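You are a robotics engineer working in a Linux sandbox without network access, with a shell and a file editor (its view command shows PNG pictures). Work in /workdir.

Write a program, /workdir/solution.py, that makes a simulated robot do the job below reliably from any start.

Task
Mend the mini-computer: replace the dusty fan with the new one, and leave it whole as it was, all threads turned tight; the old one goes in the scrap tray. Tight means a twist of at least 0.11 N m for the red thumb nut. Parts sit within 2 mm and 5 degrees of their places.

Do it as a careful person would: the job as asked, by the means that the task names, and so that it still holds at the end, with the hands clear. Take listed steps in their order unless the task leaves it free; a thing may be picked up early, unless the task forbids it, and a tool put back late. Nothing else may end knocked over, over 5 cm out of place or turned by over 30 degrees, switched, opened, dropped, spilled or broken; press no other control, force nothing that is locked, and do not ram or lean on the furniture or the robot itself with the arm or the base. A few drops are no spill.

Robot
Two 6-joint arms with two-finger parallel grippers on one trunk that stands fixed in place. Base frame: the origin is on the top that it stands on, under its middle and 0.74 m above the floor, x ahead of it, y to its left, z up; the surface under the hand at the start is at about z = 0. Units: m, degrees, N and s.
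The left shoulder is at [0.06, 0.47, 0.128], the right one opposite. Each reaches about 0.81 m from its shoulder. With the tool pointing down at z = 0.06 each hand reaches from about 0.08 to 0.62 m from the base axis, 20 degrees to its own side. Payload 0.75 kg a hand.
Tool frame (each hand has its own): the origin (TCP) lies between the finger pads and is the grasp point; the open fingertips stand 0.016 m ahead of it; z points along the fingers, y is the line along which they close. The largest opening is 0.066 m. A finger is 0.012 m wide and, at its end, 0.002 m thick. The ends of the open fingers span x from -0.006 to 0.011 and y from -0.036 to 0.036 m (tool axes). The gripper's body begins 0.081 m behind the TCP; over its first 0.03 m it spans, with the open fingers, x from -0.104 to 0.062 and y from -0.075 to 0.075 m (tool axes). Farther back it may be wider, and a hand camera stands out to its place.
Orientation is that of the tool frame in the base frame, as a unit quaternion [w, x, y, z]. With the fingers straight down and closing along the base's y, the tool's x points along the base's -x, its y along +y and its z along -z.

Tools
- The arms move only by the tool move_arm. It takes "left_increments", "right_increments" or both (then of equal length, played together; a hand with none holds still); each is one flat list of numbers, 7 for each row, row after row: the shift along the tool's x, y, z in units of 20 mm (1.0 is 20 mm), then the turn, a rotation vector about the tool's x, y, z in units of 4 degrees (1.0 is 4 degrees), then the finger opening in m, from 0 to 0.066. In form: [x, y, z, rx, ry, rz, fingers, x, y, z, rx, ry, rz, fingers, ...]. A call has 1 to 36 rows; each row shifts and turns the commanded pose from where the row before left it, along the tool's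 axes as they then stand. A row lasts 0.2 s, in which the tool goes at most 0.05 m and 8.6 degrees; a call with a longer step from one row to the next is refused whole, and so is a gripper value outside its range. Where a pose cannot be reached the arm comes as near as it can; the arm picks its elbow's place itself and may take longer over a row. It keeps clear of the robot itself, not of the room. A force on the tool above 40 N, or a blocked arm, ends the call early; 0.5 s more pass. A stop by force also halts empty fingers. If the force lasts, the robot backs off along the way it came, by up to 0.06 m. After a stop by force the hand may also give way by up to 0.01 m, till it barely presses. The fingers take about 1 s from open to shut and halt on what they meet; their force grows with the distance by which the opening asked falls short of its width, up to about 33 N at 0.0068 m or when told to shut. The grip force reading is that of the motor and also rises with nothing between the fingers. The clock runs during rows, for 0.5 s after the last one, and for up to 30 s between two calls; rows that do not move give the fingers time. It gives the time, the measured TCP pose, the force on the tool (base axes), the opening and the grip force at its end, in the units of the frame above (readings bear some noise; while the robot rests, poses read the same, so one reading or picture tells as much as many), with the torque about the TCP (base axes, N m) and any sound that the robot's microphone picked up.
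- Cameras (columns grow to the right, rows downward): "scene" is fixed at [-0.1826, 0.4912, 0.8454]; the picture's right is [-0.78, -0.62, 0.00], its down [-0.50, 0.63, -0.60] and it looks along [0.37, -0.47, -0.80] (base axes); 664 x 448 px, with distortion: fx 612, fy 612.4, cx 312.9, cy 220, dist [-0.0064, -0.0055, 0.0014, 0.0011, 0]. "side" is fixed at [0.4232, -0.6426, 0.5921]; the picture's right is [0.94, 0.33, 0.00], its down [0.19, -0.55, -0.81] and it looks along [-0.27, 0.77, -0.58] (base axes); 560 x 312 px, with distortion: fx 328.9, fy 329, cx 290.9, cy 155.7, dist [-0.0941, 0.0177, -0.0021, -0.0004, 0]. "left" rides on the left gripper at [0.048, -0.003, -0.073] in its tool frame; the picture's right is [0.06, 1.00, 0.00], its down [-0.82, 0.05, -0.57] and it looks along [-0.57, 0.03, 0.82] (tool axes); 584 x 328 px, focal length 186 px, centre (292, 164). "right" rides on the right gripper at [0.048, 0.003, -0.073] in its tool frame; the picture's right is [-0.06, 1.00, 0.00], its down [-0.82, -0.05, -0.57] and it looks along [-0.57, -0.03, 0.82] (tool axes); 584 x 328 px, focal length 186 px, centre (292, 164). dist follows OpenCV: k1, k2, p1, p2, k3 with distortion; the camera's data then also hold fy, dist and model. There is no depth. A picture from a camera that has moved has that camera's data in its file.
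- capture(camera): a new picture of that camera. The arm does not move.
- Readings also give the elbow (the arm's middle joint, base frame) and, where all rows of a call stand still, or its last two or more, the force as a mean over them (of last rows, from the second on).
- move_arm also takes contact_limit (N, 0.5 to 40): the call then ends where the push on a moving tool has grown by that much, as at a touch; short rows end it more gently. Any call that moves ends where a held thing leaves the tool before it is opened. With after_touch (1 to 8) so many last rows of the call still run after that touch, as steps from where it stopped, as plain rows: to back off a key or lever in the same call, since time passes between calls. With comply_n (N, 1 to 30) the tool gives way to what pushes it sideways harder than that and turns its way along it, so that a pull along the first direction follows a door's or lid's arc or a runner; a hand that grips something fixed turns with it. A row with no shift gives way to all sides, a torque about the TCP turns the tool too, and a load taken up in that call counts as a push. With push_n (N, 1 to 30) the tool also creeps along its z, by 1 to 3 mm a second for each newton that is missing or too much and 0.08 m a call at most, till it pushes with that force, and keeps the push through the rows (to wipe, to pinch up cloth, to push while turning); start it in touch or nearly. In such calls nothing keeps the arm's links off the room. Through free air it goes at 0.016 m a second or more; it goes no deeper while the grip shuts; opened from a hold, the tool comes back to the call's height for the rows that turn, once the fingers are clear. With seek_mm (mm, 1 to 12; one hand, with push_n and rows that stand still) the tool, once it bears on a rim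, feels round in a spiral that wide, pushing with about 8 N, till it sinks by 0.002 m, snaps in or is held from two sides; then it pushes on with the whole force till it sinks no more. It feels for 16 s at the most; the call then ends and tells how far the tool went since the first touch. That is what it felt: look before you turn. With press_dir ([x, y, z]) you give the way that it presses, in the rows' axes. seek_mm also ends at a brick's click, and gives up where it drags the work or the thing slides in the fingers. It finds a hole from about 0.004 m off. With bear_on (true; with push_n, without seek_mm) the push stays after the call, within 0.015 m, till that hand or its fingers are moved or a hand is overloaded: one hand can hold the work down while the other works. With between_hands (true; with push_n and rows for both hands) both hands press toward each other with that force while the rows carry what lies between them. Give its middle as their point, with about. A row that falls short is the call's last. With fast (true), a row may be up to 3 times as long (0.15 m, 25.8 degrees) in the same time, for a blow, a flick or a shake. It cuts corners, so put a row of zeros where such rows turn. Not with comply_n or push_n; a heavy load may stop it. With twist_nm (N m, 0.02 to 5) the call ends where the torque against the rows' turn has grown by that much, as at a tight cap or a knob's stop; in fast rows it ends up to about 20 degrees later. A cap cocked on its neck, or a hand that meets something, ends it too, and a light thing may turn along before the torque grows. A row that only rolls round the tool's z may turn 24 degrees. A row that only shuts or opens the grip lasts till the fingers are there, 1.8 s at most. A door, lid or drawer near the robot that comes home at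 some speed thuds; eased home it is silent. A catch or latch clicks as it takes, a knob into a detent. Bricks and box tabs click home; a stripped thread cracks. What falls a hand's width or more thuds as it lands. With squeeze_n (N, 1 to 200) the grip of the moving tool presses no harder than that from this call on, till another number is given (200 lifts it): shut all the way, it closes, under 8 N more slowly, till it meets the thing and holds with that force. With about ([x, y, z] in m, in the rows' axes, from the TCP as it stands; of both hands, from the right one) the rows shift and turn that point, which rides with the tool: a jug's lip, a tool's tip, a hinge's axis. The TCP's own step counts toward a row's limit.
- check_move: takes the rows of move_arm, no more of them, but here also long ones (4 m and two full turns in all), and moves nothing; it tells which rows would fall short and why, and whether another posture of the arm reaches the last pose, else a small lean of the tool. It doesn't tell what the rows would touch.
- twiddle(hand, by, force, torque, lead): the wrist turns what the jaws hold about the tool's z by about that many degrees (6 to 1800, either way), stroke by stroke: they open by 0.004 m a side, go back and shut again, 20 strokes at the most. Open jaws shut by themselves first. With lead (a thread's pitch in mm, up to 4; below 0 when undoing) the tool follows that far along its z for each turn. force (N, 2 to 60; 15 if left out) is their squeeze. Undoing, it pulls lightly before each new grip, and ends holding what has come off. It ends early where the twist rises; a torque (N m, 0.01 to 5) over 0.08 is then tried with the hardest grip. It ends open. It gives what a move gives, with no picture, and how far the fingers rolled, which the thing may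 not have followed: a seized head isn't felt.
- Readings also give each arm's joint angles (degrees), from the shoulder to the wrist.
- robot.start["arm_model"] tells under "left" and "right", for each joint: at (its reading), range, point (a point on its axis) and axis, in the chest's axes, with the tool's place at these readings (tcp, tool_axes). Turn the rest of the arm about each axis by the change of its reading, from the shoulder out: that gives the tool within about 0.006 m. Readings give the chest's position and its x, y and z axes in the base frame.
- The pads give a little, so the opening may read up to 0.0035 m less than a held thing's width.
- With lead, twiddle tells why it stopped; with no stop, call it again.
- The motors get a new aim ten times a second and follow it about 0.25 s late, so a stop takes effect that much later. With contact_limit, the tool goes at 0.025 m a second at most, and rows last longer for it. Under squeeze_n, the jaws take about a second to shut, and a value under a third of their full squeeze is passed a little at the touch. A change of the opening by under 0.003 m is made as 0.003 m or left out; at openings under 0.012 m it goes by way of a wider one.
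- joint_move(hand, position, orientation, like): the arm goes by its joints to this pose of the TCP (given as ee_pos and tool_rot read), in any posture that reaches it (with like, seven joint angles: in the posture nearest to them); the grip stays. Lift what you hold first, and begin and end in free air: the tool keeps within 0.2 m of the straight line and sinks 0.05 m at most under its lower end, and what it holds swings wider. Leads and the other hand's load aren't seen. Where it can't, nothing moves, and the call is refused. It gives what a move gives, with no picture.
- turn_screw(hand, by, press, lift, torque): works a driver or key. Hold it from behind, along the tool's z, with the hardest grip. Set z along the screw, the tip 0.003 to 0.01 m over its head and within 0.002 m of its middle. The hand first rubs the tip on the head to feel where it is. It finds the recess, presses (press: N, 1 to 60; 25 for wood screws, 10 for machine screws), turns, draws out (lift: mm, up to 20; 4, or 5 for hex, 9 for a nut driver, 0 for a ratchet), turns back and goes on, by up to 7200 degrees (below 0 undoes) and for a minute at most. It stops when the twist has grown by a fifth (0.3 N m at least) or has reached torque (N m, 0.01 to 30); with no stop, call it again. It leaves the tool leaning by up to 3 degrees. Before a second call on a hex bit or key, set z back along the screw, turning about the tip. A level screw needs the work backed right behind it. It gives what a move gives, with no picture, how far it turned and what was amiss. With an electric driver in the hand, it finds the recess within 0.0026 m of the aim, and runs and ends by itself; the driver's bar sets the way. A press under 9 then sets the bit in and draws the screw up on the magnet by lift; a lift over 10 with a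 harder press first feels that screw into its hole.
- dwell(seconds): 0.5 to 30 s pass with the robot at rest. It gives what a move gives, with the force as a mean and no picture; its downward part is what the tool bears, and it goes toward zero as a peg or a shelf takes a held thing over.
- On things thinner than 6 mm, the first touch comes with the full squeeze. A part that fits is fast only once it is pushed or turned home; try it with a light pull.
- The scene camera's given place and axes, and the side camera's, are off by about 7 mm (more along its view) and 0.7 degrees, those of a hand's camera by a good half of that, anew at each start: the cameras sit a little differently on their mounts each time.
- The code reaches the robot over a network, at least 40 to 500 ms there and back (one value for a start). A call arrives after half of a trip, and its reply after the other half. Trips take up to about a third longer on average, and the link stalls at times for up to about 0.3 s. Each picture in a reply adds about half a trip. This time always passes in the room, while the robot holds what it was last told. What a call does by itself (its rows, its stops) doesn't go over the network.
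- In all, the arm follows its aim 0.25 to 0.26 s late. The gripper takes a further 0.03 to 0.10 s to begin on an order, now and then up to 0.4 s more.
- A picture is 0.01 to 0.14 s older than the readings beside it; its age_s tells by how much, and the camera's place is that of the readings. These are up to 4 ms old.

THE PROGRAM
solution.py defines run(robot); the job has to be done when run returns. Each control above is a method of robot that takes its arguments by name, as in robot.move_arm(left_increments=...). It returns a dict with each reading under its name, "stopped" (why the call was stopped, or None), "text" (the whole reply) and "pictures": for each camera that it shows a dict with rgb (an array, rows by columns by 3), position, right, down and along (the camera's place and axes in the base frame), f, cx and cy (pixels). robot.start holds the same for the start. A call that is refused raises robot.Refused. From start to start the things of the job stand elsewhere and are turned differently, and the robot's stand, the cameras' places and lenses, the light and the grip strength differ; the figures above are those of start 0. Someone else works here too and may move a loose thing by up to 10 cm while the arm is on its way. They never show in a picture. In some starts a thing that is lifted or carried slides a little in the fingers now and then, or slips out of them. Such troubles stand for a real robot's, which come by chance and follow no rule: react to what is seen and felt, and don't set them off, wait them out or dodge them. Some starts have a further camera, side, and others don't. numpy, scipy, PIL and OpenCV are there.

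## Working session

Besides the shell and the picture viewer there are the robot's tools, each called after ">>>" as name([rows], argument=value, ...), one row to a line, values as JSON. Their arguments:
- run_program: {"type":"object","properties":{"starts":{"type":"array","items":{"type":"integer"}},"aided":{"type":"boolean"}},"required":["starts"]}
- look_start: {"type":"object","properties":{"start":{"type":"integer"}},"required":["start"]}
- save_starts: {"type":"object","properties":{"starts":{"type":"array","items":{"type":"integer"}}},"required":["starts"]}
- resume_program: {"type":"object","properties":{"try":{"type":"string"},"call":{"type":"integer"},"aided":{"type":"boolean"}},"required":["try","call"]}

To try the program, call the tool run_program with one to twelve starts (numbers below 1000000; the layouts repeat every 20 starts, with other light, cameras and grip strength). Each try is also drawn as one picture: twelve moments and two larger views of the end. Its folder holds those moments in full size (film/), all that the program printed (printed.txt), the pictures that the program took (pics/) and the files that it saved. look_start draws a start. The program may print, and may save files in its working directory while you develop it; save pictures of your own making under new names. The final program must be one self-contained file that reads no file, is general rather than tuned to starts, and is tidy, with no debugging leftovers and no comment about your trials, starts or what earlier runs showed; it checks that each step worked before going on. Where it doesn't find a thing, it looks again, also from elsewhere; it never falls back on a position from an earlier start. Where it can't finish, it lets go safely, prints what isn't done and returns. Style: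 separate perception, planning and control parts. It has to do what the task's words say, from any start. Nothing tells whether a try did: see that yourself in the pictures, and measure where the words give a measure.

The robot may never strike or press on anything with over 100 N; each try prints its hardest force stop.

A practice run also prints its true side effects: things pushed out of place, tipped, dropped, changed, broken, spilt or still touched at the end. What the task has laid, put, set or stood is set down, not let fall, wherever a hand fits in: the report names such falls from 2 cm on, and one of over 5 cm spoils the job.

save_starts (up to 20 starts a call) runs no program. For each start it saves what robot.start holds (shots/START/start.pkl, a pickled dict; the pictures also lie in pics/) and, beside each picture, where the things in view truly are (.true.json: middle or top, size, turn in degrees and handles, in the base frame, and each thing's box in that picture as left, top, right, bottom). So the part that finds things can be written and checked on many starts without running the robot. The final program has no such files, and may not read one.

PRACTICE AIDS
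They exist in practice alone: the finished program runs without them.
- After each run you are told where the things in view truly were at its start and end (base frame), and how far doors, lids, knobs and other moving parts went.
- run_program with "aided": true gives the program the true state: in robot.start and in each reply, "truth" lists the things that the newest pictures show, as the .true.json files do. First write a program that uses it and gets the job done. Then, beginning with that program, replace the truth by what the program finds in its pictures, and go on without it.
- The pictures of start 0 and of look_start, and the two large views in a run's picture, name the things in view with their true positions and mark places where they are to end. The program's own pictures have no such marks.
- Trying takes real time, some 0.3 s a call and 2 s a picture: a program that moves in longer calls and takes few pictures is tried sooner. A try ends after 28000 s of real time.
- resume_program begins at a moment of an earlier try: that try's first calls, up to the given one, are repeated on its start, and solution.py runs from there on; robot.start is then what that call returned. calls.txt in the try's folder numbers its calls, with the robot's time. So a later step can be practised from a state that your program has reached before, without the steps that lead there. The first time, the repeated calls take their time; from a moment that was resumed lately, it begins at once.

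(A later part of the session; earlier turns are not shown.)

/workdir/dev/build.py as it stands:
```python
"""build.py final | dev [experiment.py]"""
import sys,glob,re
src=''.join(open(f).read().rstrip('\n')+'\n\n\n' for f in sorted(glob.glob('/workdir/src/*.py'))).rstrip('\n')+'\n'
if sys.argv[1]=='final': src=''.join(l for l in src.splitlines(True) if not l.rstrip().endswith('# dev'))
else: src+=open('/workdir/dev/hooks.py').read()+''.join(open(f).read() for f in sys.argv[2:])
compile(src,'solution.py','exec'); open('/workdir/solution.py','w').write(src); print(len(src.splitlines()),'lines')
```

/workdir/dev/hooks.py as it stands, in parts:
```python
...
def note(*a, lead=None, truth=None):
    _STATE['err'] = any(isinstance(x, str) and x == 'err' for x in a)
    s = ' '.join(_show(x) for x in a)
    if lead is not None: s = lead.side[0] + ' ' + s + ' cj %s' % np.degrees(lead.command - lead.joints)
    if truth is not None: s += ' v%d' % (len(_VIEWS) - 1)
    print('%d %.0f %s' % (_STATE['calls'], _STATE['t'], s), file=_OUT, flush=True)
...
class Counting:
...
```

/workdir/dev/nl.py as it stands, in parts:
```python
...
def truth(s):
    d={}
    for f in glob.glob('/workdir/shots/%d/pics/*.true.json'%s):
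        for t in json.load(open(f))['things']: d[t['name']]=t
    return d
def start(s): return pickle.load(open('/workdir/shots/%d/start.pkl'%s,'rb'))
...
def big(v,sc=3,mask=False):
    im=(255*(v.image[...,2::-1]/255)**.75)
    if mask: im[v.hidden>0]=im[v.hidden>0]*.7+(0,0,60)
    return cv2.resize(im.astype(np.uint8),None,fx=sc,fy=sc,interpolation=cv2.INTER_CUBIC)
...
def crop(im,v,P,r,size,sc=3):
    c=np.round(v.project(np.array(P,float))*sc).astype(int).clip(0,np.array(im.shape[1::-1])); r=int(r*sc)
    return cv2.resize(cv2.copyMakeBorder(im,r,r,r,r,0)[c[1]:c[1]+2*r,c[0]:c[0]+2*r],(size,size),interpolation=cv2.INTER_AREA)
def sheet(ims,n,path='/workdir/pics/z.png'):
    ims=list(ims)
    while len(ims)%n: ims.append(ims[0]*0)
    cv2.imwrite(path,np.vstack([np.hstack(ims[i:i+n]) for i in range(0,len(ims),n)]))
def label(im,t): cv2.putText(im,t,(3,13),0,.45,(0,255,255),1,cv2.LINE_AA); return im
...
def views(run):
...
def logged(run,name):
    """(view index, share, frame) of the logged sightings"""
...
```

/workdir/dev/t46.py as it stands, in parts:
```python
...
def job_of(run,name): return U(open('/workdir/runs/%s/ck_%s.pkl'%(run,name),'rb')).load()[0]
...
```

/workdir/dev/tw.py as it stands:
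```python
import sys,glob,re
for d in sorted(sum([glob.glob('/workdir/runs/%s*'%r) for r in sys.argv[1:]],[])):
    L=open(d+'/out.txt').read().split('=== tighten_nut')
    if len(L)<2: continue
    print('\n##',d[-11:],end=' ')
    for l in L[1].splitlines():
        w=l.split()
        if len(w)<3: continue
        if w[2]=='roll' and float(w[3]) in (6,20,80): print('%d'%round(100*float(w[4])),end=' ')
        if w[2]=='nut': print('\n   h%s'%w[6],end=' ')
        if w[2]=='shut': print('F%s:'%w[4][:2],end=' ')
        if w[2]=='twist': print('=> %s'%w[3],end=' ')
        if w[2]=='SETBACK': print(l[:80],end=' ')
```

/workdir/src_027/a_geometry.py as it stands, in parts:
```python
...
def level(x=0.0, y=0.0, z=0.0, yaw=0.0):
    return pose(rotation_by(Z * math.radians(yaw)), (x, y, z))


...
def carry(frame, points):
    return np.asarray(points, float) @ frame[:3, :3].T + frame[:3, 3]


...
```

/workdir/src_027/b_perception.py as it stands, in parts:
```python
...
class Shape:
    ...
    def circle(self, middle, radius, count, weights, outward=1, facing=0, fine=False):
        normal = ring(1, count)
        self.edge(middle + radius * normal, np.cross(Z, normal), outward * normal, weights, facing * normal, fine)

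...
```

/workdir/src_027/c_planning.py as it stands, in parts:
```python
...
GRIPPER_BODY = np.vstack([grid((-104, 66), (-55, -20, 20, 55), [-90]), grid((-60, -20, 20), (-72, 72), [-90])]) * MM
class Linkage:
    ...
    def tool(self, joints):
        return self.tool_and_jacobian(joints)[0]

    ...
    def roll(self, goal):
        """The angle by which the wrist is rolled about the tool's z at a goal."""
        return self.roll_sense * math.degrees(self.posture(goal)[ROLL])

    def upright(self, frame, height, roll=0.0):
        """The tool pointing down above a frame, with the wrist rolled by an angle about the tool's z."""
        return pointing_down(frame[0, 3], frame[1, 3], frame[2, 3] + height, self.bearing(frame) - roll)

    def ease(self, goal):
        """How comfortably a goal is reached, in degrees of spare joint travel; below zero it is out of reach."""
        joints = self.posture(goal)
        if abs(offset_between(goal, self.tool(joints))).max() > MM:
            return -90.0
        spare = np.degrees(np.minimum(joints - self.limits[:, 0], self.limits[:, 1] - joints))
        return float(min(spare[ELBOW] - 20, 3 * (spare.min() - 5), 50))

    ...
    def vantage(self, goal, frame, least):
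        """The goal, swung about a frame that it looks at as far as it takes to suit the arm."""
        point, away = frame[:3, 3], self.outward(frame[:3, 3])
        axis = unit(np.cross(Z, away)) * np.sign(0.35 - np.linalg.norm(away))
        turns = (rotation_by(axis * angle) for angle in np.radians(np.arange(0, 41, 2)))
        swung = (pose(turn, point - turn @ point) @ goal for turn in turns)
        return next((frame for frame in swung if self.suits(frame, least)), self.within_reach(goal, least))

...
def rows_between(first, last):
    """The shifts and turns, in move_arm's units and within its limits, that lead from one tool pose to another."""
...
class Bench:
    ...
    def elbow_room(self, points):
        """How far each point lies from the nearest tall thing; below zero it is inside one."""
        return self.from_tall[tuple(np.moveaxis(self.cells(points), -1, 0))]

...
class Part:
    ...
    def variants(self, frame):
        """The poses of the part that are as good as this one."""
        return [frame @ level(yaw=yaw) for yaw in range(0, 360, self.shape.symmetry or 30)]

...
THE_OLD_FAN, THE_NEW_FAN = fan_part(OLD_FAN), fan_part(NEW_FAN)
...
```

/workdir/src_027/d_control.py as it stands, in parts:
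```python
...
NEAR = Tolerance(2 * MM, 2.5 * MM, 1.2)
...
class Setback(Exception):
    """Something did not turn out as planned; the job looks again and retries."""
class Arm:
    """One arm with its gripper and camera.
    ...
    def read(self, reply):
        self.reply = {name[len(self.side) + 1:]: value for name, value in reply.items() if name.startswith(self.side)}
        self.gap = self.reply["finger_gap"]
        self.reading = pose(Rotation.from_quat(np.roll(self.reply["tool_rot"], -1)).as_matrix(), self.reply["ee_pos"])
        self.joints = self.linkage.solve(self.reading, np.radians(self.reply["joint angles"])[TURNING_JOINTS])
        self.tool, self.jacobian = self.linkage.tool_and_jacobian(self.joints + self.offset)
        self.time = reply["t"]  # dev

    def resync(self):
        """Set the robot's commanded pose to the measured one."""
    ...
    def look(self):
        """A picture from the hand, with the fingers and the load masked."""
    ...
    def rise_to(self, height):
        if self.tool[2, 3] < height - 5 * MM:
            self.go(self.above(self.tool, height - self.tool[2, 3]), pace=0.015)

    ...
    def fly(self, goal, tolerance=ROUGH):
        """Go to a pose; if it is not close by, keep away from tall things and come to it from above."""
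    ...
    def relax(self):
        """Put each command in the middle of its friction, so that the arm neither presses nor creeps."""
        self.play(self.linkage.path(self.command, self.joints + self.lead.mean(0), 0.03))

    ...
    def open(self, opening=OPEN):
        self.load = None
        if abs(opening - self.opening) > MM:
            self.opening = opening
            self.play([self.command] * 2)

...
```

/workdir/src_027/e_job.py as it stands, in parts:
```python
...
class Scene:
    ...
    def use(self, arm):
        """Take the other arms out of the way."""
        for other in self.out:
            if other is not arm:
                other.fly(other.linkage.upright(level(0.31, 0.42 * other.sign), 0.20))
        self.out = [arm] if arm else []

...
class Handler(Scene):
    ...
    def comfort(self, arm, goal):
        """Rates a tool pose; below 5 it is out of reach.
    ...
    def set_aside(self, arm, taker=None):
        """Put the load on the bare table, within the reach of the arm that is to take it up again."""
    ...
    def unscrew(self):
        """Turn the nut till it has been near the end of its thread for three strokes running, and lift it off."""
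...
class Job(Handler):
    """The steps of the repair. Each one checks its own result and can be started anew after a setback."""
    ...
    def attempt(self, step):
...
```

View /workdir/runs/027_start20/film.png

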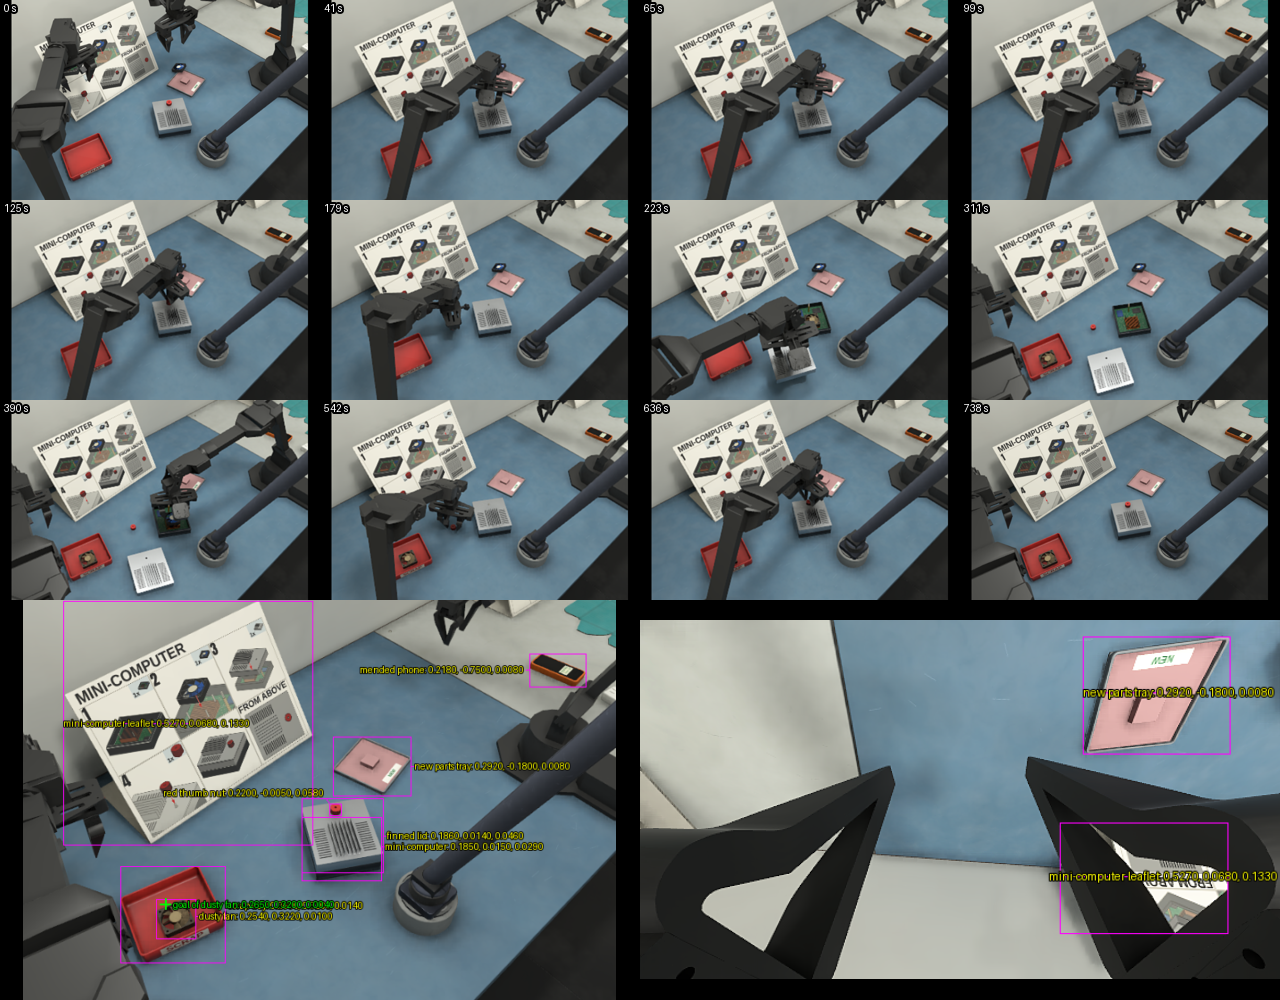

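```bash
cd /workdir && cat > dev/t47.py <<'EOF'
__name__='x'
exec(open('/workdir/dev/t46.py').read())
run='027_start20'
job=job_of(run,'fit_new_fan'); b=job.bench
im=np.dstack([b.bare*120,b.bare*80,(b.from_tall<0)*200]).astype(np.uint8); im=cv2.resize(im,None,fx=5,fy=5,interpolation=0)
px=lambda P:(np.round((np.array(P)[...,:2]-b.PLACES[0])/b.CELL*5+2).astype(np.int32))[...,::-1]
V=views(run)
for n,t in {**V[1].truth,**V[5].truth,**V[32].truth}.items():
    if 'centre' in t: print(n,t['centre'],t['size'],t['yaw']); cv2.polylines(im,[px(carry(level(*t['centre'],t['yaw']),np.array([[-1,-1,0],[-1,1,0],[1,1,0],[1,-1,0]])*t['size']/2))],True,(255,255,255),1)
for v in V[32:35]:
    P=carry(v.tool,GRIPPER_BODY); print(v.tool[:3,3], P[:,2].min(), P[:,2].max(), b.elbow_room(P).min())
    for p in px(P): cv2.circle(im,tuple(int(a) for a in p),2,(0,255,0),-1)
    cv2.circle(im,tuple(int(a) for a in px(v.tool[:3,3])),4,(0,255,255),-1)
arm=job.arms[1]
fr=logged(run,'new fan')[0][2]
for pl in THE_NEW_FAN.variants(fr):
    g=pl@THE_NEW_FAN.grips[0]
    print(job.comfort(arm,g), b.elbow_room(carry(g,GRIPPER_BODY)).min(), arm.linkage.roll(g), g[2,1], arm.linkage.ease(g))
cv2.imwrite('/workdir/pics/z.png',im[::-1,::-1])
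EOF
python3 dev/t47.py
```

```text
mini-computer [0.189, 0.007, 0.029] [0.13, 0.116, 0.058] -31.0
new fan [0.368, -0.213, 0.014] [0.05, 0.05, 0.012] -68.0
finned lid [0.087, 0.196, 0.019] [0.13, 0.116, 0.037] -25.0
red thumb nut [0.255, 0.13, 0.008] [0.02, 0.02, 0.016] 22.0
new parts tray [0.292, -0.18, 0.008] [0.12, 0.12, 0.016] -76.0
mini-computer leaflet [0.52, 0.062, 0.133] [0.42, 0.193, 0.265] -89.0
scrap tray [0.265, 0.32, 0.014] [0.14, 0.12, 0.028] -103.0
mended phone [0.218, -0.75, 0.008] [0.057, 0.12, 0.016] -84.0
dusty fan [0.254, 0.322, 0.01] [0.05, 0.05, 0.012] -14.0
[ 0.38 -0.23  0.14] 0.1937759921953794 0.2463392970329763 -0.029999999329447746
[ 0.39 -0.21  0.07] 0.1251491436422692 0.18024047652582353 -0.044999998062849045
[ 0.39 -0.21  0.05] 0.1020009167754243 0.15847695328930017 -0.04598449543118477
6.010285535070442 -0.03999999910593033 11.011349160620625 0.036845948983923515 50.0
5.948757515788069 -0.014999999664723873 -78.98865083951478 0.29501055143260474 50.0
3.034047480780554 -0.009999999776482582 -168.98865083973982 -0.03684594898392348 3.034047480780554
5.967436153441759 0.009999999776482582 101.01134916076232 -0.29501055143260474 50.0
```

View /workdir/pics/z.png

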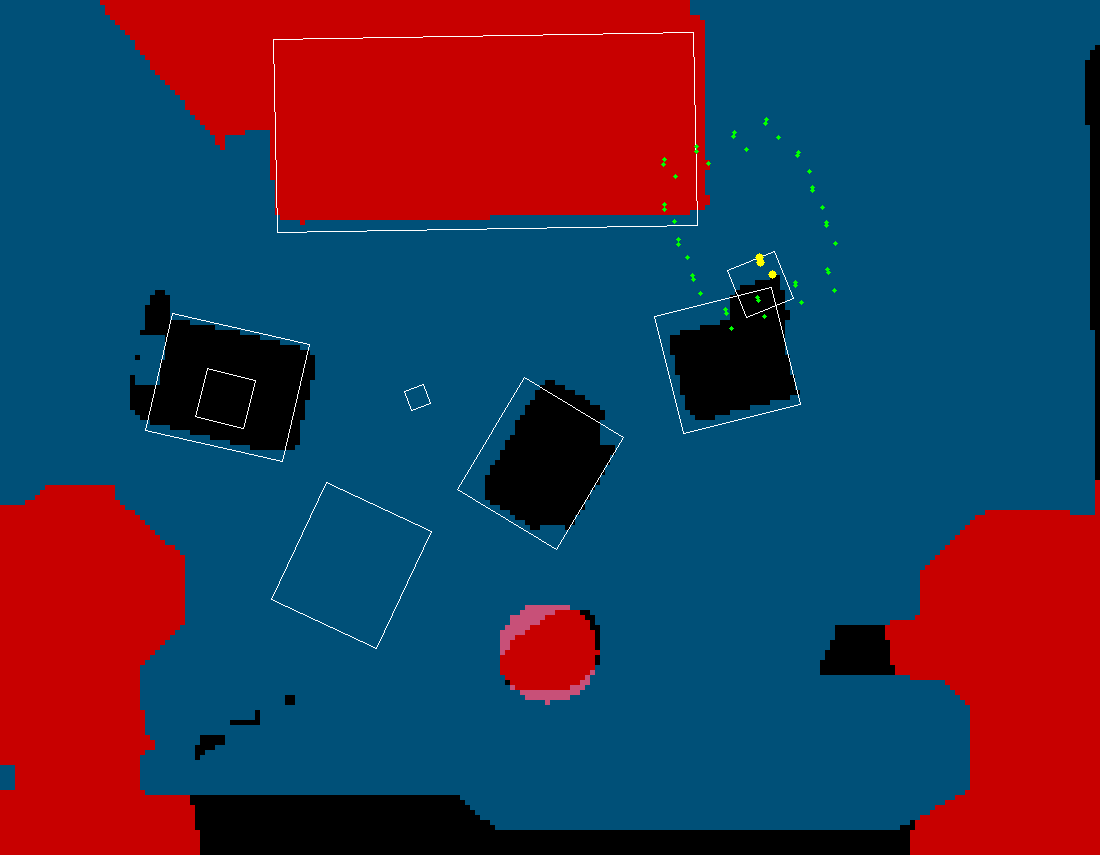

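```bash
cd /workdir && cat dev/t43.py; python3 dev/t43.py 027 | cut -c1-250; python3 dev/tw.py 027 | cut -c1-250; for d in runs/02[3-7]_*; do ls $d/pics | grep -q side || echo "no side: $d"; done; for s in shots/*; do ls $s/pics | grep -q side || echo "no side: $s"; done
```

```text
import glob,re,sys,numpy as np,collections
S=collections.defaultdict(list)
for d in sorted(sum([glob.glob('/workdir/runs/%s_*'%r) for r in sys.argv[1:]],[])):
    prev=None
    for l in open(d+'/out.txt'):
        m=re.match(r'(\d+) \d+ (see|held) (.*?) ([\d.]+) (\d+) <(\S+) (\S+) (\S+) y(\S+) t(\S+),(\S+)>',l)
        if ' shut ' in l: prev=None
        if 'left the tool' in l and 'SETBACK' in l: print(d[-11:],'SLIP',l[:70], 'last',last)
        if not m: continue
        S[m[2],m[3]].append((float(m[4]),d[-11:],m[1]))
        if m[2]=='held':
            p=np.array([float(x) for x in m.groups()[5:]]); last=m[3]
            if prev is not None:
                e=p-prev; e[3]=(e[3]+180)%360-180
                if abs(e[:3]).max()>1.5 or abs(e[3:]).max()>2: print(d[-11:],m[1],m[3],m[4],'change',e.round(1))
            elif abs(p[4:]).max()>2.5: print(d[-11:],m[1],m[3],m[4],'first',p)
            prev=p
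for k,v in S.items(): v.sort(); print(k,len(v),'median %.2f 10%% %.2f'%(v[len(v)//2][0],v[len(v)//10][0]),v[:4])
027_start20 121 lid 0.97 change [ 0.5  0.1  4.3  0.  -0.2  1.2]
027_start24 114 lid 1.00 change [ 0.8  0.   3.6 -0.2 -0.1  1.3]
027_start24 SLIP 235 436 SETBACK the right arm stopped short: stopped in row 10 (right  last new fan
027_start33 SLIP 281 570 SETBACK the left arm stopped short: stopped in row 9 (left han last lid
027_start34 SLIP 132 241 SETBACK the left arm stopped short: stopped in row 7 (left han last thumb nut
027_start36 236 lid 1.00 change [0.3 0.  3.8 0.  0.2 0.6]
027_start36 302 thumb nut 0.79 change [-1.1  0.1  2.   0.   0.   0. ]
027_start38 SLIP 115 208 SETBACK the right arm stopped short: stopped in row 8 (right h last thumb nut
027_start38 176 dusty fan 0.90 change [ 0.6  0.   1.9 -0.1  0.2  4.5]
('see', 'lid') 449 median 1.00 10% 0.98 [(0.83, '027_start31', '334'), (0.89, '027_start31', '326'), (0.9, '027_start33', '359'), (0.91, '027_start33', '77')]
('held', 'thumb nut') 104 median 1.00 10% 0.97 [(0.79, '027_start36', '302'), (0.88, '027_start29', '392'), (0.9, '027_start31', '348'), (0.93, '027_start34', '341')]
('see', 'thumb nut') 56 median 1.00 10% 0.93 [(0.9, '027_start24', '83'), (0.92, '027_start31', '305'), (0.92, '027_start33', '341'), (0.92, '027_start38', '307')]
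('held', 'lid') 78 median 0.98 10% 0.92 [(0.82, '027_start29', '162'), (0.83, '027_start29', '293'), (0.86, '027_start33', '112'), (0.86, '027_start33', '278')]
('see', 'computer') 170 median 0.92 10% 0.86 [(0.78, '027_start31', '247'), (0.79, '027_start32', '131'), (0.84, '027_start22', '235'), (0.84, '027_start32', '214')]
('held', 'dusty fan') 48 median 0.88 10% 0.79 [(0.75, '027_start31', '174'), (0.75, '027_start32', '150'), (0.78, '027_start32', '152'), (0.79, '027_start29', '193')]
('see', 'scrap tray') 24 median 1.00 10% 0.94 [(0.88, '027_start36', '145'), (0.89, '027_start20', '155'), (0.94, '027_start39', '134'), (1.0, '027_start20', '157')]
('see', 'dusty fan') 12 median 0.91 10% 0.86 [(0.85, '027_start29', '209'), (0.86, '027_start24', '156'), (0.89, '027_start31', '189'), (0.9, '027_start32', '164')]
('see', 'new fan') 59 median 0.93 10% 0.84 [(0.74, '027_start22', '10'), (0.78, '027_start34', '225'), (0.78, '027_start36', '169'), (0.81, '027_start34', '223')]
('held', 'new fan') 58 median 0.79 10% 0.66 [(0.57, '027_start33', '194'), (0.62, '027_start22', '211'), (0.63, '027_start34', '239'), (0.65, '027_start34', '241')]

## 027_start20 0 3 -2 6 5 5 0 4 
   h54.3 F22: 1 7 4 5 
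   h53.6 F22: 3 2 1 7 
   h53.0 F22: 2 4 7 1 
   h52.4 F22: 2 4 1 0 
   h51.8 F22: -2 3 3 4 
   h51.2 F22: 6 5 3 0 3 0 6 6 2 0 7 10 16 
   h50.8 F22: 8 20 23 19 6 15 7 => 0.17 
## 027_start22 0 -7 -2 -1 -4 0 -3 -2 
   h54.3 F22: 9 
   h54.2 F22: 6 4 11 
   h53.7 F22: -2 6 6 8 
   h53.1 F21: 0 3 1 -2 
   h52.5 F22: 10 
   h52.3 F22: 10 
   h52.2 F22: 8 4 6 7 
   h51.6 F22: 4 9 7 9 
   h50.9 F22: -1 6 5 15 
   h50.8 F21: 4 10 15 18 14 11 22 => 0.15 
   h50.9 F33: 17 16 23 28 29 34 22 => 0.26 
## 027_start24 4 2 3 4 8 -3 1 3 
   h53.7 F24: 1 9 0 2 
   h52.9 F24: 4 6 -3 -4 
   h52.1 F23: 1 -1 6 2 
   h51.6 F24: 4 1 -1 3 
   h50.9 F24: 0 4 3 1 -1 -3 5 8 3 4 5 6 3 0 5 1 
   h50.3 F23: 2 0 2 5 3 9 5 6 4 5 4 5 24 
   h49.9 F23: 14 20 27 26 23 16 13 => 0.23 
## 027_start29 2 2 4 3 1 4 1 0 
   h53.2 F22: 3 0 4 1 
   h52.5 F22: 3 5 5 5 
   h51.9 F22: 5 1 5 5 
   h51.2 F22: 2 2 3 7 4 3 8 2 2 3 3 2 6 5 5 6 
   h50.6 F23: 0 0 2 4 2 2 8 5 1 4 5 2 2 3 2 3 
   h50.1 F22: 2 3 6 6 2 2 2 6 3 1 1 2 1 6 17 
   h49.6 F22: 30 24 18 14 8 20 22 => 0.21 
## 027_start30 0 5 7 -3 0 -1 2 -2 
   h53.3 F22: 5 0 9 
   h52.9 F22: 3 10 
   h52.5 F23: 0 3 3 7 
   h52.0 F22: 8 7 5 11 
   h51.2 F22: 4 8 4 3 5 7 8 7 3 5 1 4 0 2 3 0 
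   h50.7 F22: 7 1 11 6 7 8 6 3 4 4 6 11 7 2 -2 7 
   h50.1 F22: -2 3 9 8 5 8 12 10 20 
   h49.8 F22: 19 6 19 23 24 28 23 => 0.19 
## 027_start31 5 2 3 2 5 1 3 0 
   h53.4 F23: 5 6 5 3 
   h52.9 F24: 4 -1 3 1 
   h52.1 F23: 5 5 4 3 
   h51.5 F23: 4 8 7 8 
   h51.0 F24: 5 7 5 5 8 5 7 5 -2 1 8 1 9 4 5 3 
   h50.4 F23: 1 2 2 5 3 3 3 3 1 3 4 4 14 
   h50.0 F24: 22 20 14 8 23 20 25 => 0.19 
## 027_start32 5 4 3 2 1 4 5 3 
   h53.1 F23: -1 4 4 5 
   h52.6 F22: 6 6 -1 3 
   h51.9 F22: 0 1 6 5 
   h51.4 F22: 11 1 -2 1 8 6 3 1 5 5 0 4 3 5 5 6 
   h50.8 F22: -2 1 -1 0 8 3 10 11 9 7 5 6 3 3 3 4 
   h50.2 F22: 6 7 4 4 10 4 -1 0 5 -3 -1 5 16 
   h49.7 F23: 8 12 18 27 25 29 26 => 0.23 
## 027_start33 1 0 4 0 1 4 5 -1 
   h54.2 F22: 3 2 5 5 
   h53.5 F22: 2 7 4 4 
   h52.8 F21: 1 5 8 4 
   h52.2 F22: 0 3 8 2 
   h51.5 F22: 1 1 2 1 
   h50.9 F22: 2 2 3 4 3 6 4 2 5 3 4 10 21 
   h50.6 F22: 9 19 22 25 27 17 11 => 0.22 
## 027_start34 7 7 2 4 1 2 3 1 
   h54.1 F22: 6 3 3 0 
   h53.5 F22: 6 4 7 5 
   h52.8 F22: -1 6 4 4 
   h52.2 F22: 9 6 1 3 
   h51.6 F21: 8 0 6 0 
   h51.0 F22: 3 3 3 6 8 5 -2 3 2 -3 2 7 6 13 
   h50.5 F22: 14 16 23 27 26 26 12 => 0.23 
## 027_start36 0 -2 3 2 0 4 -1 0 
   h53.3 F22: 2 1 0 3 
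   h52.7 F23: 5 5 2 7 
   h52.1 F22: 8 4 3 4 
   h51.5 F22: 4 -1 4 4 
   h50.9 F22: 2 4 2 1 5 2 2 6 1 3 4 1 3 8 3 1 
   h50.2 F22: 8 4 1 -2 -4 2 5 2 1 6 1 7 15 
   h49.9 F23: 10 4 20 16 23 25 17 => 0.20 
## 027_start38 4 6 3 3 -1 -1 -1 0 
   h53.4 F22: 0 6 5 9 
   h52.8 F22: 2 6 5 2 
   h52.2 F22: 4 1 0 2 
   h51.5 F22: 1 0 3 8 
   h50.9 F22: 2 5 3 3 3 6 3 3 9 5 5 1 -2 0 5 1 
   h50.2 F22: -1 4 0 2 5 10 5 5 3 6 7 7 14 
   h49.8 F22: 9 7 25 18 26 20 20 => 0.21 
## 027_start39 1 0 1 -1 1 3 2 1 
   h53.7 F22: 1 5 2 5 
   h53.0 F23: 0 3 5 5 
   h52.4 F22: -2 5 4 3 
   h51.8 F22: 4 2 3 11 
   h51.2 F22: 3 2 6 6 4 3 6 7 7 7 3 4 4 4 7 0 
   h50.5 F23: 4 6 10 7 10 7 9 6 7 4 6 13 21 
   h50.1 F22: 13 2 20 18 21 24 19 => 0.16 
no side: runs/026_start26
```

```bash
cd /workdir && grep -B4 -A1 "left the tool" runs/02[3-7]_*/out.txt | grep -v "^--" | grep -v SETBACK | cut -c1-190 | sed 's#runs/##; s#/out.txt##'
```

```text
023_start11-451 753 shut 18.20 18.50 [354.63  28.85  80.01]
023_start11-452 754 wring 0.13 -0.91 18.20
023_start11-453 755 wring -0.03 -0.13 17.50
023_start11-454 756 wring -0.01 0.13 6.60
023_start11:455 758 t: 757.6 | left joints allow a turn about the tool's z of: [310.0, -30.0] | stopped in row 1 (left hand): the held thing left the tool; the commanded pose is
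023_start11-456 758 === setback456
023_start8-155 281 see computer 0.89 162 <332.0 -19.1 0.5 y-97.0 t-0.1,0.1> v24
023_start8-161 293 l go 5 [334.02  -3.08  43.  ] err [1.45 0.23 1.14 0.6  0.05 0.19] cj [-0.03 -2.34 -1.45 -0.3   0.66  0.21]
023_start8-163 296 shut 49.00 16.30 [333.67  -2.8   42.14]
023_start8-164 298 l go 1 [333.67  -2.8   62.14] err [ 0.39  0.76  3.91 -1.1  -0.83 -0.09] cj [-0.03 -0.3  -1.03  0.07  0.38  0.02]
023_start8:165 301 t: 300.9 | left joints allow a turn about the tool's z of: [130.0, -210.0] | stopped in row 8 (left hand): the held thing left the tool; the commanded pose is
023_start8-166 302 === setback166
024_start13-326 590 l go 2 [348.45 407.35  64.19] err [ 2.51 -1.05  1.   -0.4  -1.22 -0.05] cj [ 0.1  -2.41  0.64  0.01  0.21  0.41]
024_start13-327 593 l go 1 [345.95 408.39 128.32] err [-0.02  0.03 -0.15 -0.07  0.08 -0.06] cj [-0.01 -2.58 -0.14  0.08  0.25  0.19]
024_start13-328 593 held lid 1.00 104 <7.6 0.0 44.7 y-179.7 t0.2,-0.2>
024_start13-328 593 detour <265.0 225.0 0.0 y0.0 t0.0,0.0>
024_start13:329 597 t: 596.8 | left joints allow a turn about the tool's z of: [290.0, -50.0] | stopped in row 8 (left hand): the held thing left the tool; the commanded pose is
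024_start13-330 598 === setback330
024_start5-209 380 shut 41.60 22.30 [  40.86 -179.88   40.13]
024_start5-210 382 r go 1 [  40.86 -179.88   60.13] err [ 0.23 -0.2   1.35  0.37 -0.07  0.16] cj [-0.09 -2.36 -0.58  0.02  0.43 -0.44]
024_start5-211 385 r go 1 [  40.63 -179.68  125.47] err [ 0.43  0.33  0.04  0.06  0.04 -0.11] cj [-0.08 -2.35 -0.6   0.07  0.37 -0.38]
024_start5-212 385 held lid 0.97 95 <7.4 -0.3 41.3 y-179.9 t0.5,-0.4>
024_start5:213 388 t: 388.0 | right joints allow a turn about the tool's z of: [200.0, -140.0] | stopped in row 5 (right hand): the held thing left the tool; the commanded pose 
024_start5-214 389 === setback214
024_start5-387 716 see lid 0.98 138 <199.9 -77.7 26.9 y-58.7 t0.0,-0.1> v80
024_start5-387 716 nut 1.00 <40.0 -0.2 49.9 y0.0 t-0.0,-0.0>
024_start5-388 718 r go 1 [ 220.5  -111.9    71.38] err [ 0.27 -0.12 -0.5   0.2  -0.21 -0.26] cj [-0.32 -0.39 -0.13  0.06  0.23  0.27]
024_start5-390 720 shut 19.00 19.20 [ 220.22 -111.88   71.59]
024_start5:391 724 t: 723.6 | right joints allow a turn about the tool's z of: [200.0, -150.0] | stopped in row 7 (right hand): the held thing left the tool; the commanded pose 
024_start5-392 724 === setback392
024_start5-413 751 see lid 1.00 144 <199.6 -68.1 27.0 y-56.3 t0.0,0.1> v83
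024_start5-413 751 nut 1.00 <40.0 -0.2 49.9 y-0.0 t-0.0,-0.0>
024_start5-414 753 r go 1 [ 221.85 -101.32   71.44] err [-0.16 -0.03 -0.9   0.37 -0.06 -0.36] cj [-0.11 -0.28  0.18  0.02 -0.49  0.06]
024_start5-416 756 shut 18.70 19.80 [ 222.02 -100.89   72.44]
024_start5:417 758 t: 758.2 | right joints allow a turn about the tool's z of: [210.0, -130.0] | stopped in row 6 (right hand): the held thing left the tool; the commanded pose 
024_start5-418 759 === setback418
025_start22-90 149 l go 1 [209.09 116.73 105.72] err [ 1.81 -2.39  4.65 -0.97 -0.06 -0.25] fz [-11.1]  cj [ 0.06 -3.28 -0.24  0.1  -0.39  0.01]
025_start22-91 149 held thumb nut 0.81 51 <-0.5 -0.7 26.1 y113.0 t0.1,-0.1>
025_start22-91 149 hand for lid [ 31.2  -90.    33.34 -90.  ] [ 31.2  -90.    33.34 -90.  ]
025_start22-91 149 spot for thumb nut <160.0 -20.0 0.0 y0.0 t0.0,0.0>
025_start22:92 152 t: 152.0 | left joints allow a turn about the tool's z of: [330.0, -10.0] | stopped in row 4 (left hand): the held thing left the tool; the commanded pose is 
025_start22-93 153 === setback93
025_start35-226 403 r go 1 [236.02 -27.29  84.29] err [-0.06  0.06  0.81  0.05  0.03 -0.02] fz [2.0]  cj [ 0.29 -0.49 -0.2   0.03  0.12 -0.34]
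025_start35-227 403 held lid 1.00 103 <9.2 -0.0 48.1 y-179.9 t0.1,1.3>
025_start35-227 403 r aim 0 miss [-0.09  0.32 -0.07] turn -0.03 cj [ 0.29 -0.49 -0.2   0.03  0.12 -0.34]
025_start35-228 409 r aim 1 miss [-0.48  0.96 -0.22] turn -0.03 cj [ 0.32 -0.77 -0.19  0.15 -0.01 -0.34]
025_start35:229 412 t: 411.5 | right joints allow a turn about the tool's z of: [190.0, -150.0] | stopped in row 6 (right hand): the held thing left the tool; the commanded pose
025_start35-230 412 === setback230
027_start24-223 415 see lid 1.00 219 <324.8 -357.9 2.0 y-77.5 t0.1,0.1> v46
027_start24-230 427 r go 5 [ 323.13 -350.12   43.98] err [-0.43 -0.03  1.   -0.05 -0.1  -0.23] fz [5.7, 2.3, 1.1, 2.0, 3.9, 3.8]  cj [-0.21 -0.44  0.15  0.1  -0.25 -0.13]
027_start24-232 430 shut 41.60 23.90 [ 323.45 -350.     42.98]
027_start24-233 432 r go 1 [ 323.45 -350.     62.98] err [ 1.35  0.48  3.41  0.26 -0.56  0.03] fz [-9.4]  cj [-0.23 -2.23 -0.5   0.01  0.07 -0.16]
027_start24:234 436 t: 435.5 | right joints allow a turn about the tool's z of: [250.0, -90.0] | stopped in row 10 (right hand): the held thing left the tool; the commanded pose
027_start24-235 436 === setback235
027_start33-277 561 l go 1 [244.14  39.42 125.51] err [-0.62  1.09 -0.12 -0.76 -0.64  0.06] fz [-6.0]  cj [ 0.32 -0.46 -1.25 -0.06  0.53  0.68]
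027_start33-278 561 held lid 0.86 90 <9.4 -0.0 42.3 y179.9 t0.3,0.5>
027_start33-278 561 spot for lid <340.0 390.0 0.0 y0.0 t0.0,0.0>
027_start33-279 566 l go 1 [341.13 399.02 126.09] err [-1.12  0.21 -2.44  0.14  0.21  0.02] fz [-2.4]  cj [ 0.27 -2.78  0.62 -0.15  0.27  0.72]
027_start33:280 569 t: 568.8 | left joints allow a turn about the tool's z of: [270.0, -70.0] | stopped in row 9 (left hand): the held thing left the tool; the commanded pose is
027_start33-281 570 === setback281
027_start34-125 228 see lid 1.00 222 <217.5 82.0 26.9 y-151.1 t0.0,-0.0> v24
027_start34-127 232 l go 1 [224.47  85.79  69.  ] err [ 0.49 -0.27  0.05  0.16 -0.07 -0.07] fz [4.4]  cj [-0.04 -0.03 -0.31 -0.2   0.03  0.58]
027_start34-129 235 shut 41.40 23.00 [224.38  86.06  68.86]
027_start34-130 238 l go 1 [224.38  86.06  88.86] err [-0.44  0.42  3.14 -0.31 -0.19 -0.02] fz [-8.6]  cj [ 0.05 -2.42 -0.88 -0.07  0.22  0.44]
027_start34:131 240 t: 239.8 | left joints allow a turn about the tool's z of: [270.0, -80.0] | stopped in row 7 (left hand): the held thing left the tool; the commanded pose is
027_start34-132 241 === setback132
027_start38-104 191 r go 3 [152.67  16.26  94.  ] err [-0.37  0.26  0.01 -0.06  0.39  0.13] fz [4.8, -2.7, -3.2]  cj [-0.08 -0.39 -1.07  0.12  0.21 -0.05]
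027_start38-105 191 see lid 0.99 215 <153.9 8.2 27.1 y-75.4 t0.1,-0.1> v17
027_start38-111 202 r go 5 [151.63  15.75  69.  ] err [-0.07  0.5  -0.49 -0.06  0.09  0.27] fz [5.0, -0.6, -0.8, -3.2, -0.4]  cj [-0.06 -2.53  0.35  0.09 -0.75 -0.33]
027_start38-113 204 shut 41.50 22.50 [151.3   15.86  70.07]
027_start38:114 207 t: 207.0 | right joints allow a turn about the tool's z of: [200.0, -150.0] | stopped in row 8 (right hand): the held thing left the tool; the commanded pose
027_start38-115 208 === setback115
```

```bash
cd /workdir && sed -n '/^8[2-9] /,/^13[0-9] /p' runs/025_start22/out.txt | cut -c1-170 | head -50; cat > dev/t48.py <<'EOF'
exec(open('/workdir/dev/nl.py').read())
V=views('025_start22'); ims=[]
for i,v in enumerate(V):
    if 85<=v.d['call']<=125:
        t=v.truth.get('red thumb nut'); print(i,v.d['call'],t)
        if t: ims.append(label(crop(big(v),v,t['centre'],45,300),str(v.d['call'])))
sheet(ims[:8],4)
EOF
python3 dev/t48.py
```

```text
82 137 see lid 0.98 143 <173.2 127.3 26.9 y-19.2 t-0.0,-0.1> v13
82 137 nut 0.93 <40.0 0.0 51.9 y-0.0 t-0.0,0.0>
84 139 shut 18.60 33.40 [211.17 113.92  76.17]
85 142 roll -320 -0.06 0.46 18.60
86 144 l go 1 [211.17 113.91  84.67] err [ 1.59 -2.61  3.21 -1.44 -0.69 -0.25] fz [-13.1]  cj [-0.12 -1.24 -1.25 -0.06  0.22  0.23]
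87 144 see lid 1.00 164 <172.7 129.2 29.6 y-17.7 t-0.6,-2.2> v14
89 148 l go 2 [209.58 116.52 101.46] err [ 0.49 -0.21  3.81 -0.64 -0.34 -0.1 ] fz [-19.6, -18.9]  cj [-0.14 -3.54 -1.17 -0.07  0.13  0.13]
90 149 l go 1 [209.09 116.73 105.72] err [ 1.81 -2.39  4.65 -0.97 -0.06 -0.25] fz [-11.1]  cj [ 0.06 -3.28 -0.24  0.1  -0.39  0.01]
91 149 held thumb nut 0.81 51 <-0.5 -0.7 26.1 y113.0 t0.1,-0.1>
91 149 hand for lid [ 31.2  -90.    33.34 -90.  ] [ 31.2  -90.    33.34 -90.  ]
91 149 spot for thumb nut <160.0 -20.0 0.0 y0.0 t0.0,0.0>
92 152 t: 152.0 | left joints allow a turn about the tool's z of: [330.0, -10.0] | stopped in row 4 (left hand): the held thing left the tool; the commanded pose is now t
93 153 SETBACK the left arm stopped short: stopped in row 4 (left hand): the held thing left the tool; the commanded pose is now the measured one
93 153 === setback93
96 157 l go 1 [211.69 113.33 130.  ] err [-1.21  1.79 -1.48  0.38  0.56 -0.01] fz [-6.2]  cj [ 0.03 -1.69 -0.91  0.02  0.38  0.19]
96 157 hand for thumb nut [ 34.64 -90.  ] [ 34.64 -90.  ]
97 164 l go 1 [212.03 114.53 133.5 ] err [ 0.73  2.09 -1.98  0.07  0.23 -0.35] fz [1.8]  cj [-0.04 -1.48 -0.39 -0.07 -0.02 -0.2 ]
98 164 see thumb nut 0.60 53 <218.5 111.3 12.0 y-18.4 t0.0,0.0> v16
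98 164 SETBACK the thumb nut is not where it was
98 164 === setback98
101 170 l go 2 [323.99 417.2  200.  ] err [ 1.34 -0.94 -3.79  0.14  0.84  0.07] fz [-6.4, 4.0]  cj [-0.15  0.45 -0.34  0.09  0.28  0.  ]
103 170 spot thumb nut <227.2 108.2 -15.5 y-21.1 t-0.1,0.2>
103 170 hand for thumb nut [ 34.58 -90.  ] [ 34.58 -90.  ]
104 174 l go 1 [227.16 108.24 121.5 ] err [-0.55 -1.93  3.83 -0.45 -0.29 -0.09] fz [-3.2]  cj [ 0.29  0.17 -1.29  0.01  0.41 -0.03]
105 174 see thumb nut 0.44 39 <234.8 102.8 -0.0 y-11.6 t0.0,0.0> v17
105 174 SETBACK the thumb nut is not where it was
105 174 === setback105
107 176 l go 1 [227.71 109.97 130.  ] err [-1.21  2.99  0.53 -0.45 -0.29 -0.01] fz [-4.2]  cj [ 0.03 -0.53 -1.43  0.06  0.69 -0.01]
108 180 l go 1 [323.99 417.2  200.  ] err [-0.36  1.36 -2.28  0.07  0.16  0.18] fz [-6.2]  cj [-0.39 -1.28 -1.03  0.02  0.42 -0.25]
110 180 spot thumb nut <227.2 108.2 -15.5 y24.5 t-0.2,0.1>
110 180 hand for thumb nut [ 34.99 -90.  ] [ 34.99 -90.  ]
111 184 l go 1 [227.19 108.19 121.5 ] err [ 0.18  1.73 -0.27  0.03 -0.03  0.26] fz [-3.4]  cj [ 0.18 -0.07 -1.04 -0.02  0.29 -0.09]
112 184 see thumb nut 0.46 41 <231.3 101.7 -0.0 y31.4 t0.0,0.0> v18
112 184 SETBACK the thumb nut is not where it was
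112 184 === setback112
114 186 l go 1 [227.11 106.26 130.  ] err [-0.6   1.4   0.03 -0.19 -0.16  0.09] fz [-4.5]  cj [-0.1  -0.71 -1.02 -0.06  0.53  0.06]
115 190 l go 1 [323.99 417.2  200.  ] err [-0.66 -0.34 -0.88 -0.06 -0.06 -0.16] fz [-5.4]  cj [-0.33 -1.42 -0.73 -0.01  0.3  -0.19]
117 190 spot thumb nut <227.2 108.2 -15.5 y1.4 t-0.1,0.1>
117 190 hand for thumb nut [ 34.8 -90. ] [ 34.8 -90. ]
118 194 l go 1 [227.19 108.21 121.5 ] err [-2.01 -0.36  0.02  0.1   0.07 -0.09] fz [-2.6]  cj [ 0.45 -0.09 -1.    0.01  0.42  0.09]
119 194 see thumb nut 0.45 40 <236.4 104.9 0.0 y5.8 t0.0,0.0> v19
119 194 SETBACK the thumb nut is not where it was
119 194 === setback119
121 197 l go 1 [229.41 107.77 130.  ] err [-0.6   0.7   0.93 -0.11 -0.07 -0.16] fz [-4.6]  cj [ 0.07 -0.8  -1.08 -0.    0.51 -0.01]
123 201 l go 1 [323.99 417.2  200.  ] err [ 2.24 -1.35 -4.38  0.07  0.16 -0.16] fz [-7.0]  cj [-0.11 -0.75 -0.84  0.05 -0.23 -0.03]
123 201 end; real 280.69
14 87 {'name': 'red thumb nut', 'centre': [0.208, 0.116, 0.065], 'size': [0.02, 0.02, 0.016], 'yaw': -179.0, 'tilt': 2, 'foot_top_z': [0.056, 0.073]}
15 91 {'name': 'red thumb nut', 'centre': [0.207, 0.119, 0.082], 'size': [0.02, 0.02, 0.016], 'yaw': 177.0, 'tilt': 13, 'foot_top_z': [0.072, 0.092]}
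16 98 {'name': 'red thumb nut', 'centre': [0.219, 0.111, 0.06], 'size': [0.02, 0.02, 0.016], 'yaw': 168.0, 'tilt': 0, 'foot_top_z': [0.052, 0.068]}
17 105 {'name': 'red thumb nut', 'centre': [0.219, 0.111, 0.06], 'size': [0.02, 0.02, 0.016], 'yaw': 168.0, 'tilt': 0, 'foot_top_z': [0.052, 0.068]}
18 112 {'name': 'red thumb nut', 'centre': [0.219, 0.111, 0.06], 'size': [0.02, 0.02, 0.016], 'yaw': 168.0, 'tilt': 0, 'foot_top_z': [0.052, 0.068]}
19 119 {'name': 'red thumb nut', 'centre': [0.219, 0.111, 0.06], 'size': [0.02, 0.02, 0.016], 'yaw': 168.0, 'tilt': 0, 'foot_top_z': [0.052, 0.068]}
```

```bash
cd /workdir && cat > dev/inject.py <<'EOF'


import random, os
_RNG = random.Random(os.getcwd())
_INJ = dict(no_side=True, plan=[])
_init = Counting.__init__
def _init2(s, robot):
    _init(s, robot)
    if _INJ['no_side']:
        s.start = dict(robot.start); s.start['pictures'] = {k: v for k, v in robot.start.get('pictures', {}).items() if k != 'side'}
Counting.__init__ = _init2
_play = Arm.play
def _play2(self, commands, **options):
    """plan: [shape name, metres of carrying till the drop]"""
    plan = _INJ['plan']
    if plan and self.load and self.load.part.shape.name == plan[0][0] and self.opening == 0:
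        P = [self.linkage.tool(j)[:3, 3] for j in [self.command, *commands]]
        for k in range(len(commands)):
            plan[0][1] -= np.linalg.norm(P[k + 1] - P[k])
            if plan[0][1] < 0:
                plan.pop(0)
                poses = [self.linkage.tool(j) for j in [self.command, *commands[:k + 2]]]
                rows = [row + [0.0] for pair in zip(poses, poses[1:]) for row in rows_between(*pair)][:30]
                w = self.load.part.width + 0.004
                for row in rows[-2:]: row[6] = w
                rows += [[0] * 6 + [w]] * 2 + [[0] * 6 + [0.0]] * 3
                self.read(self.robot.move_arm(**{self.side + "_increments": [float(n) for row in rows for n in row]}))
                note('INJECTED DROP', self.load.part.shape.name, self.tool); print('injected drop', self.load.part.shape.name, (self.tool[:3, 3] * 1000).round())
                self.resync()
                raise Setback('injected drop')
    return _play(self, commands, **options)
Arm.play = _play2
EOF
cat > dev/x40.py <<'EOF'


def experiment(robot):
    job = Job(robot)
    if not job.attempt(job.survey): return
    arm = job.unscrew()
    _INJ['plan'] = [['thumb nut', _RNG.choice([0.002, 0.02, 0.04, 0.08, 0.12, 0.16])]]
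    try: job.set_aside(arm)
    except Setback as e: print(e)
    arm.relax(); arm.open(); arm.rise_to(0.14)
    arm.look()
    def nut():
        return next((t for t in _STATE['truth'] if 'nut' in t['name']), None)
    t = nut()
    if t is None:
        robot.capture(camera='scene'); t = nut()
    print(t)
    if t is None: return
    for h in (0.12, 0.075, 0.05):
        f = level(*t['centre'])
        arm.fly(arm.linkage.vantage(arm.linkage.upright(f, h), f, 0), NEAR); arm.look()
    job.use(None); robot.capture(camera='scene'); print(nut())
EOF
python3 dev/build.py dev dev/inject.py dev/x40.py
```

```text
1696 lines
```

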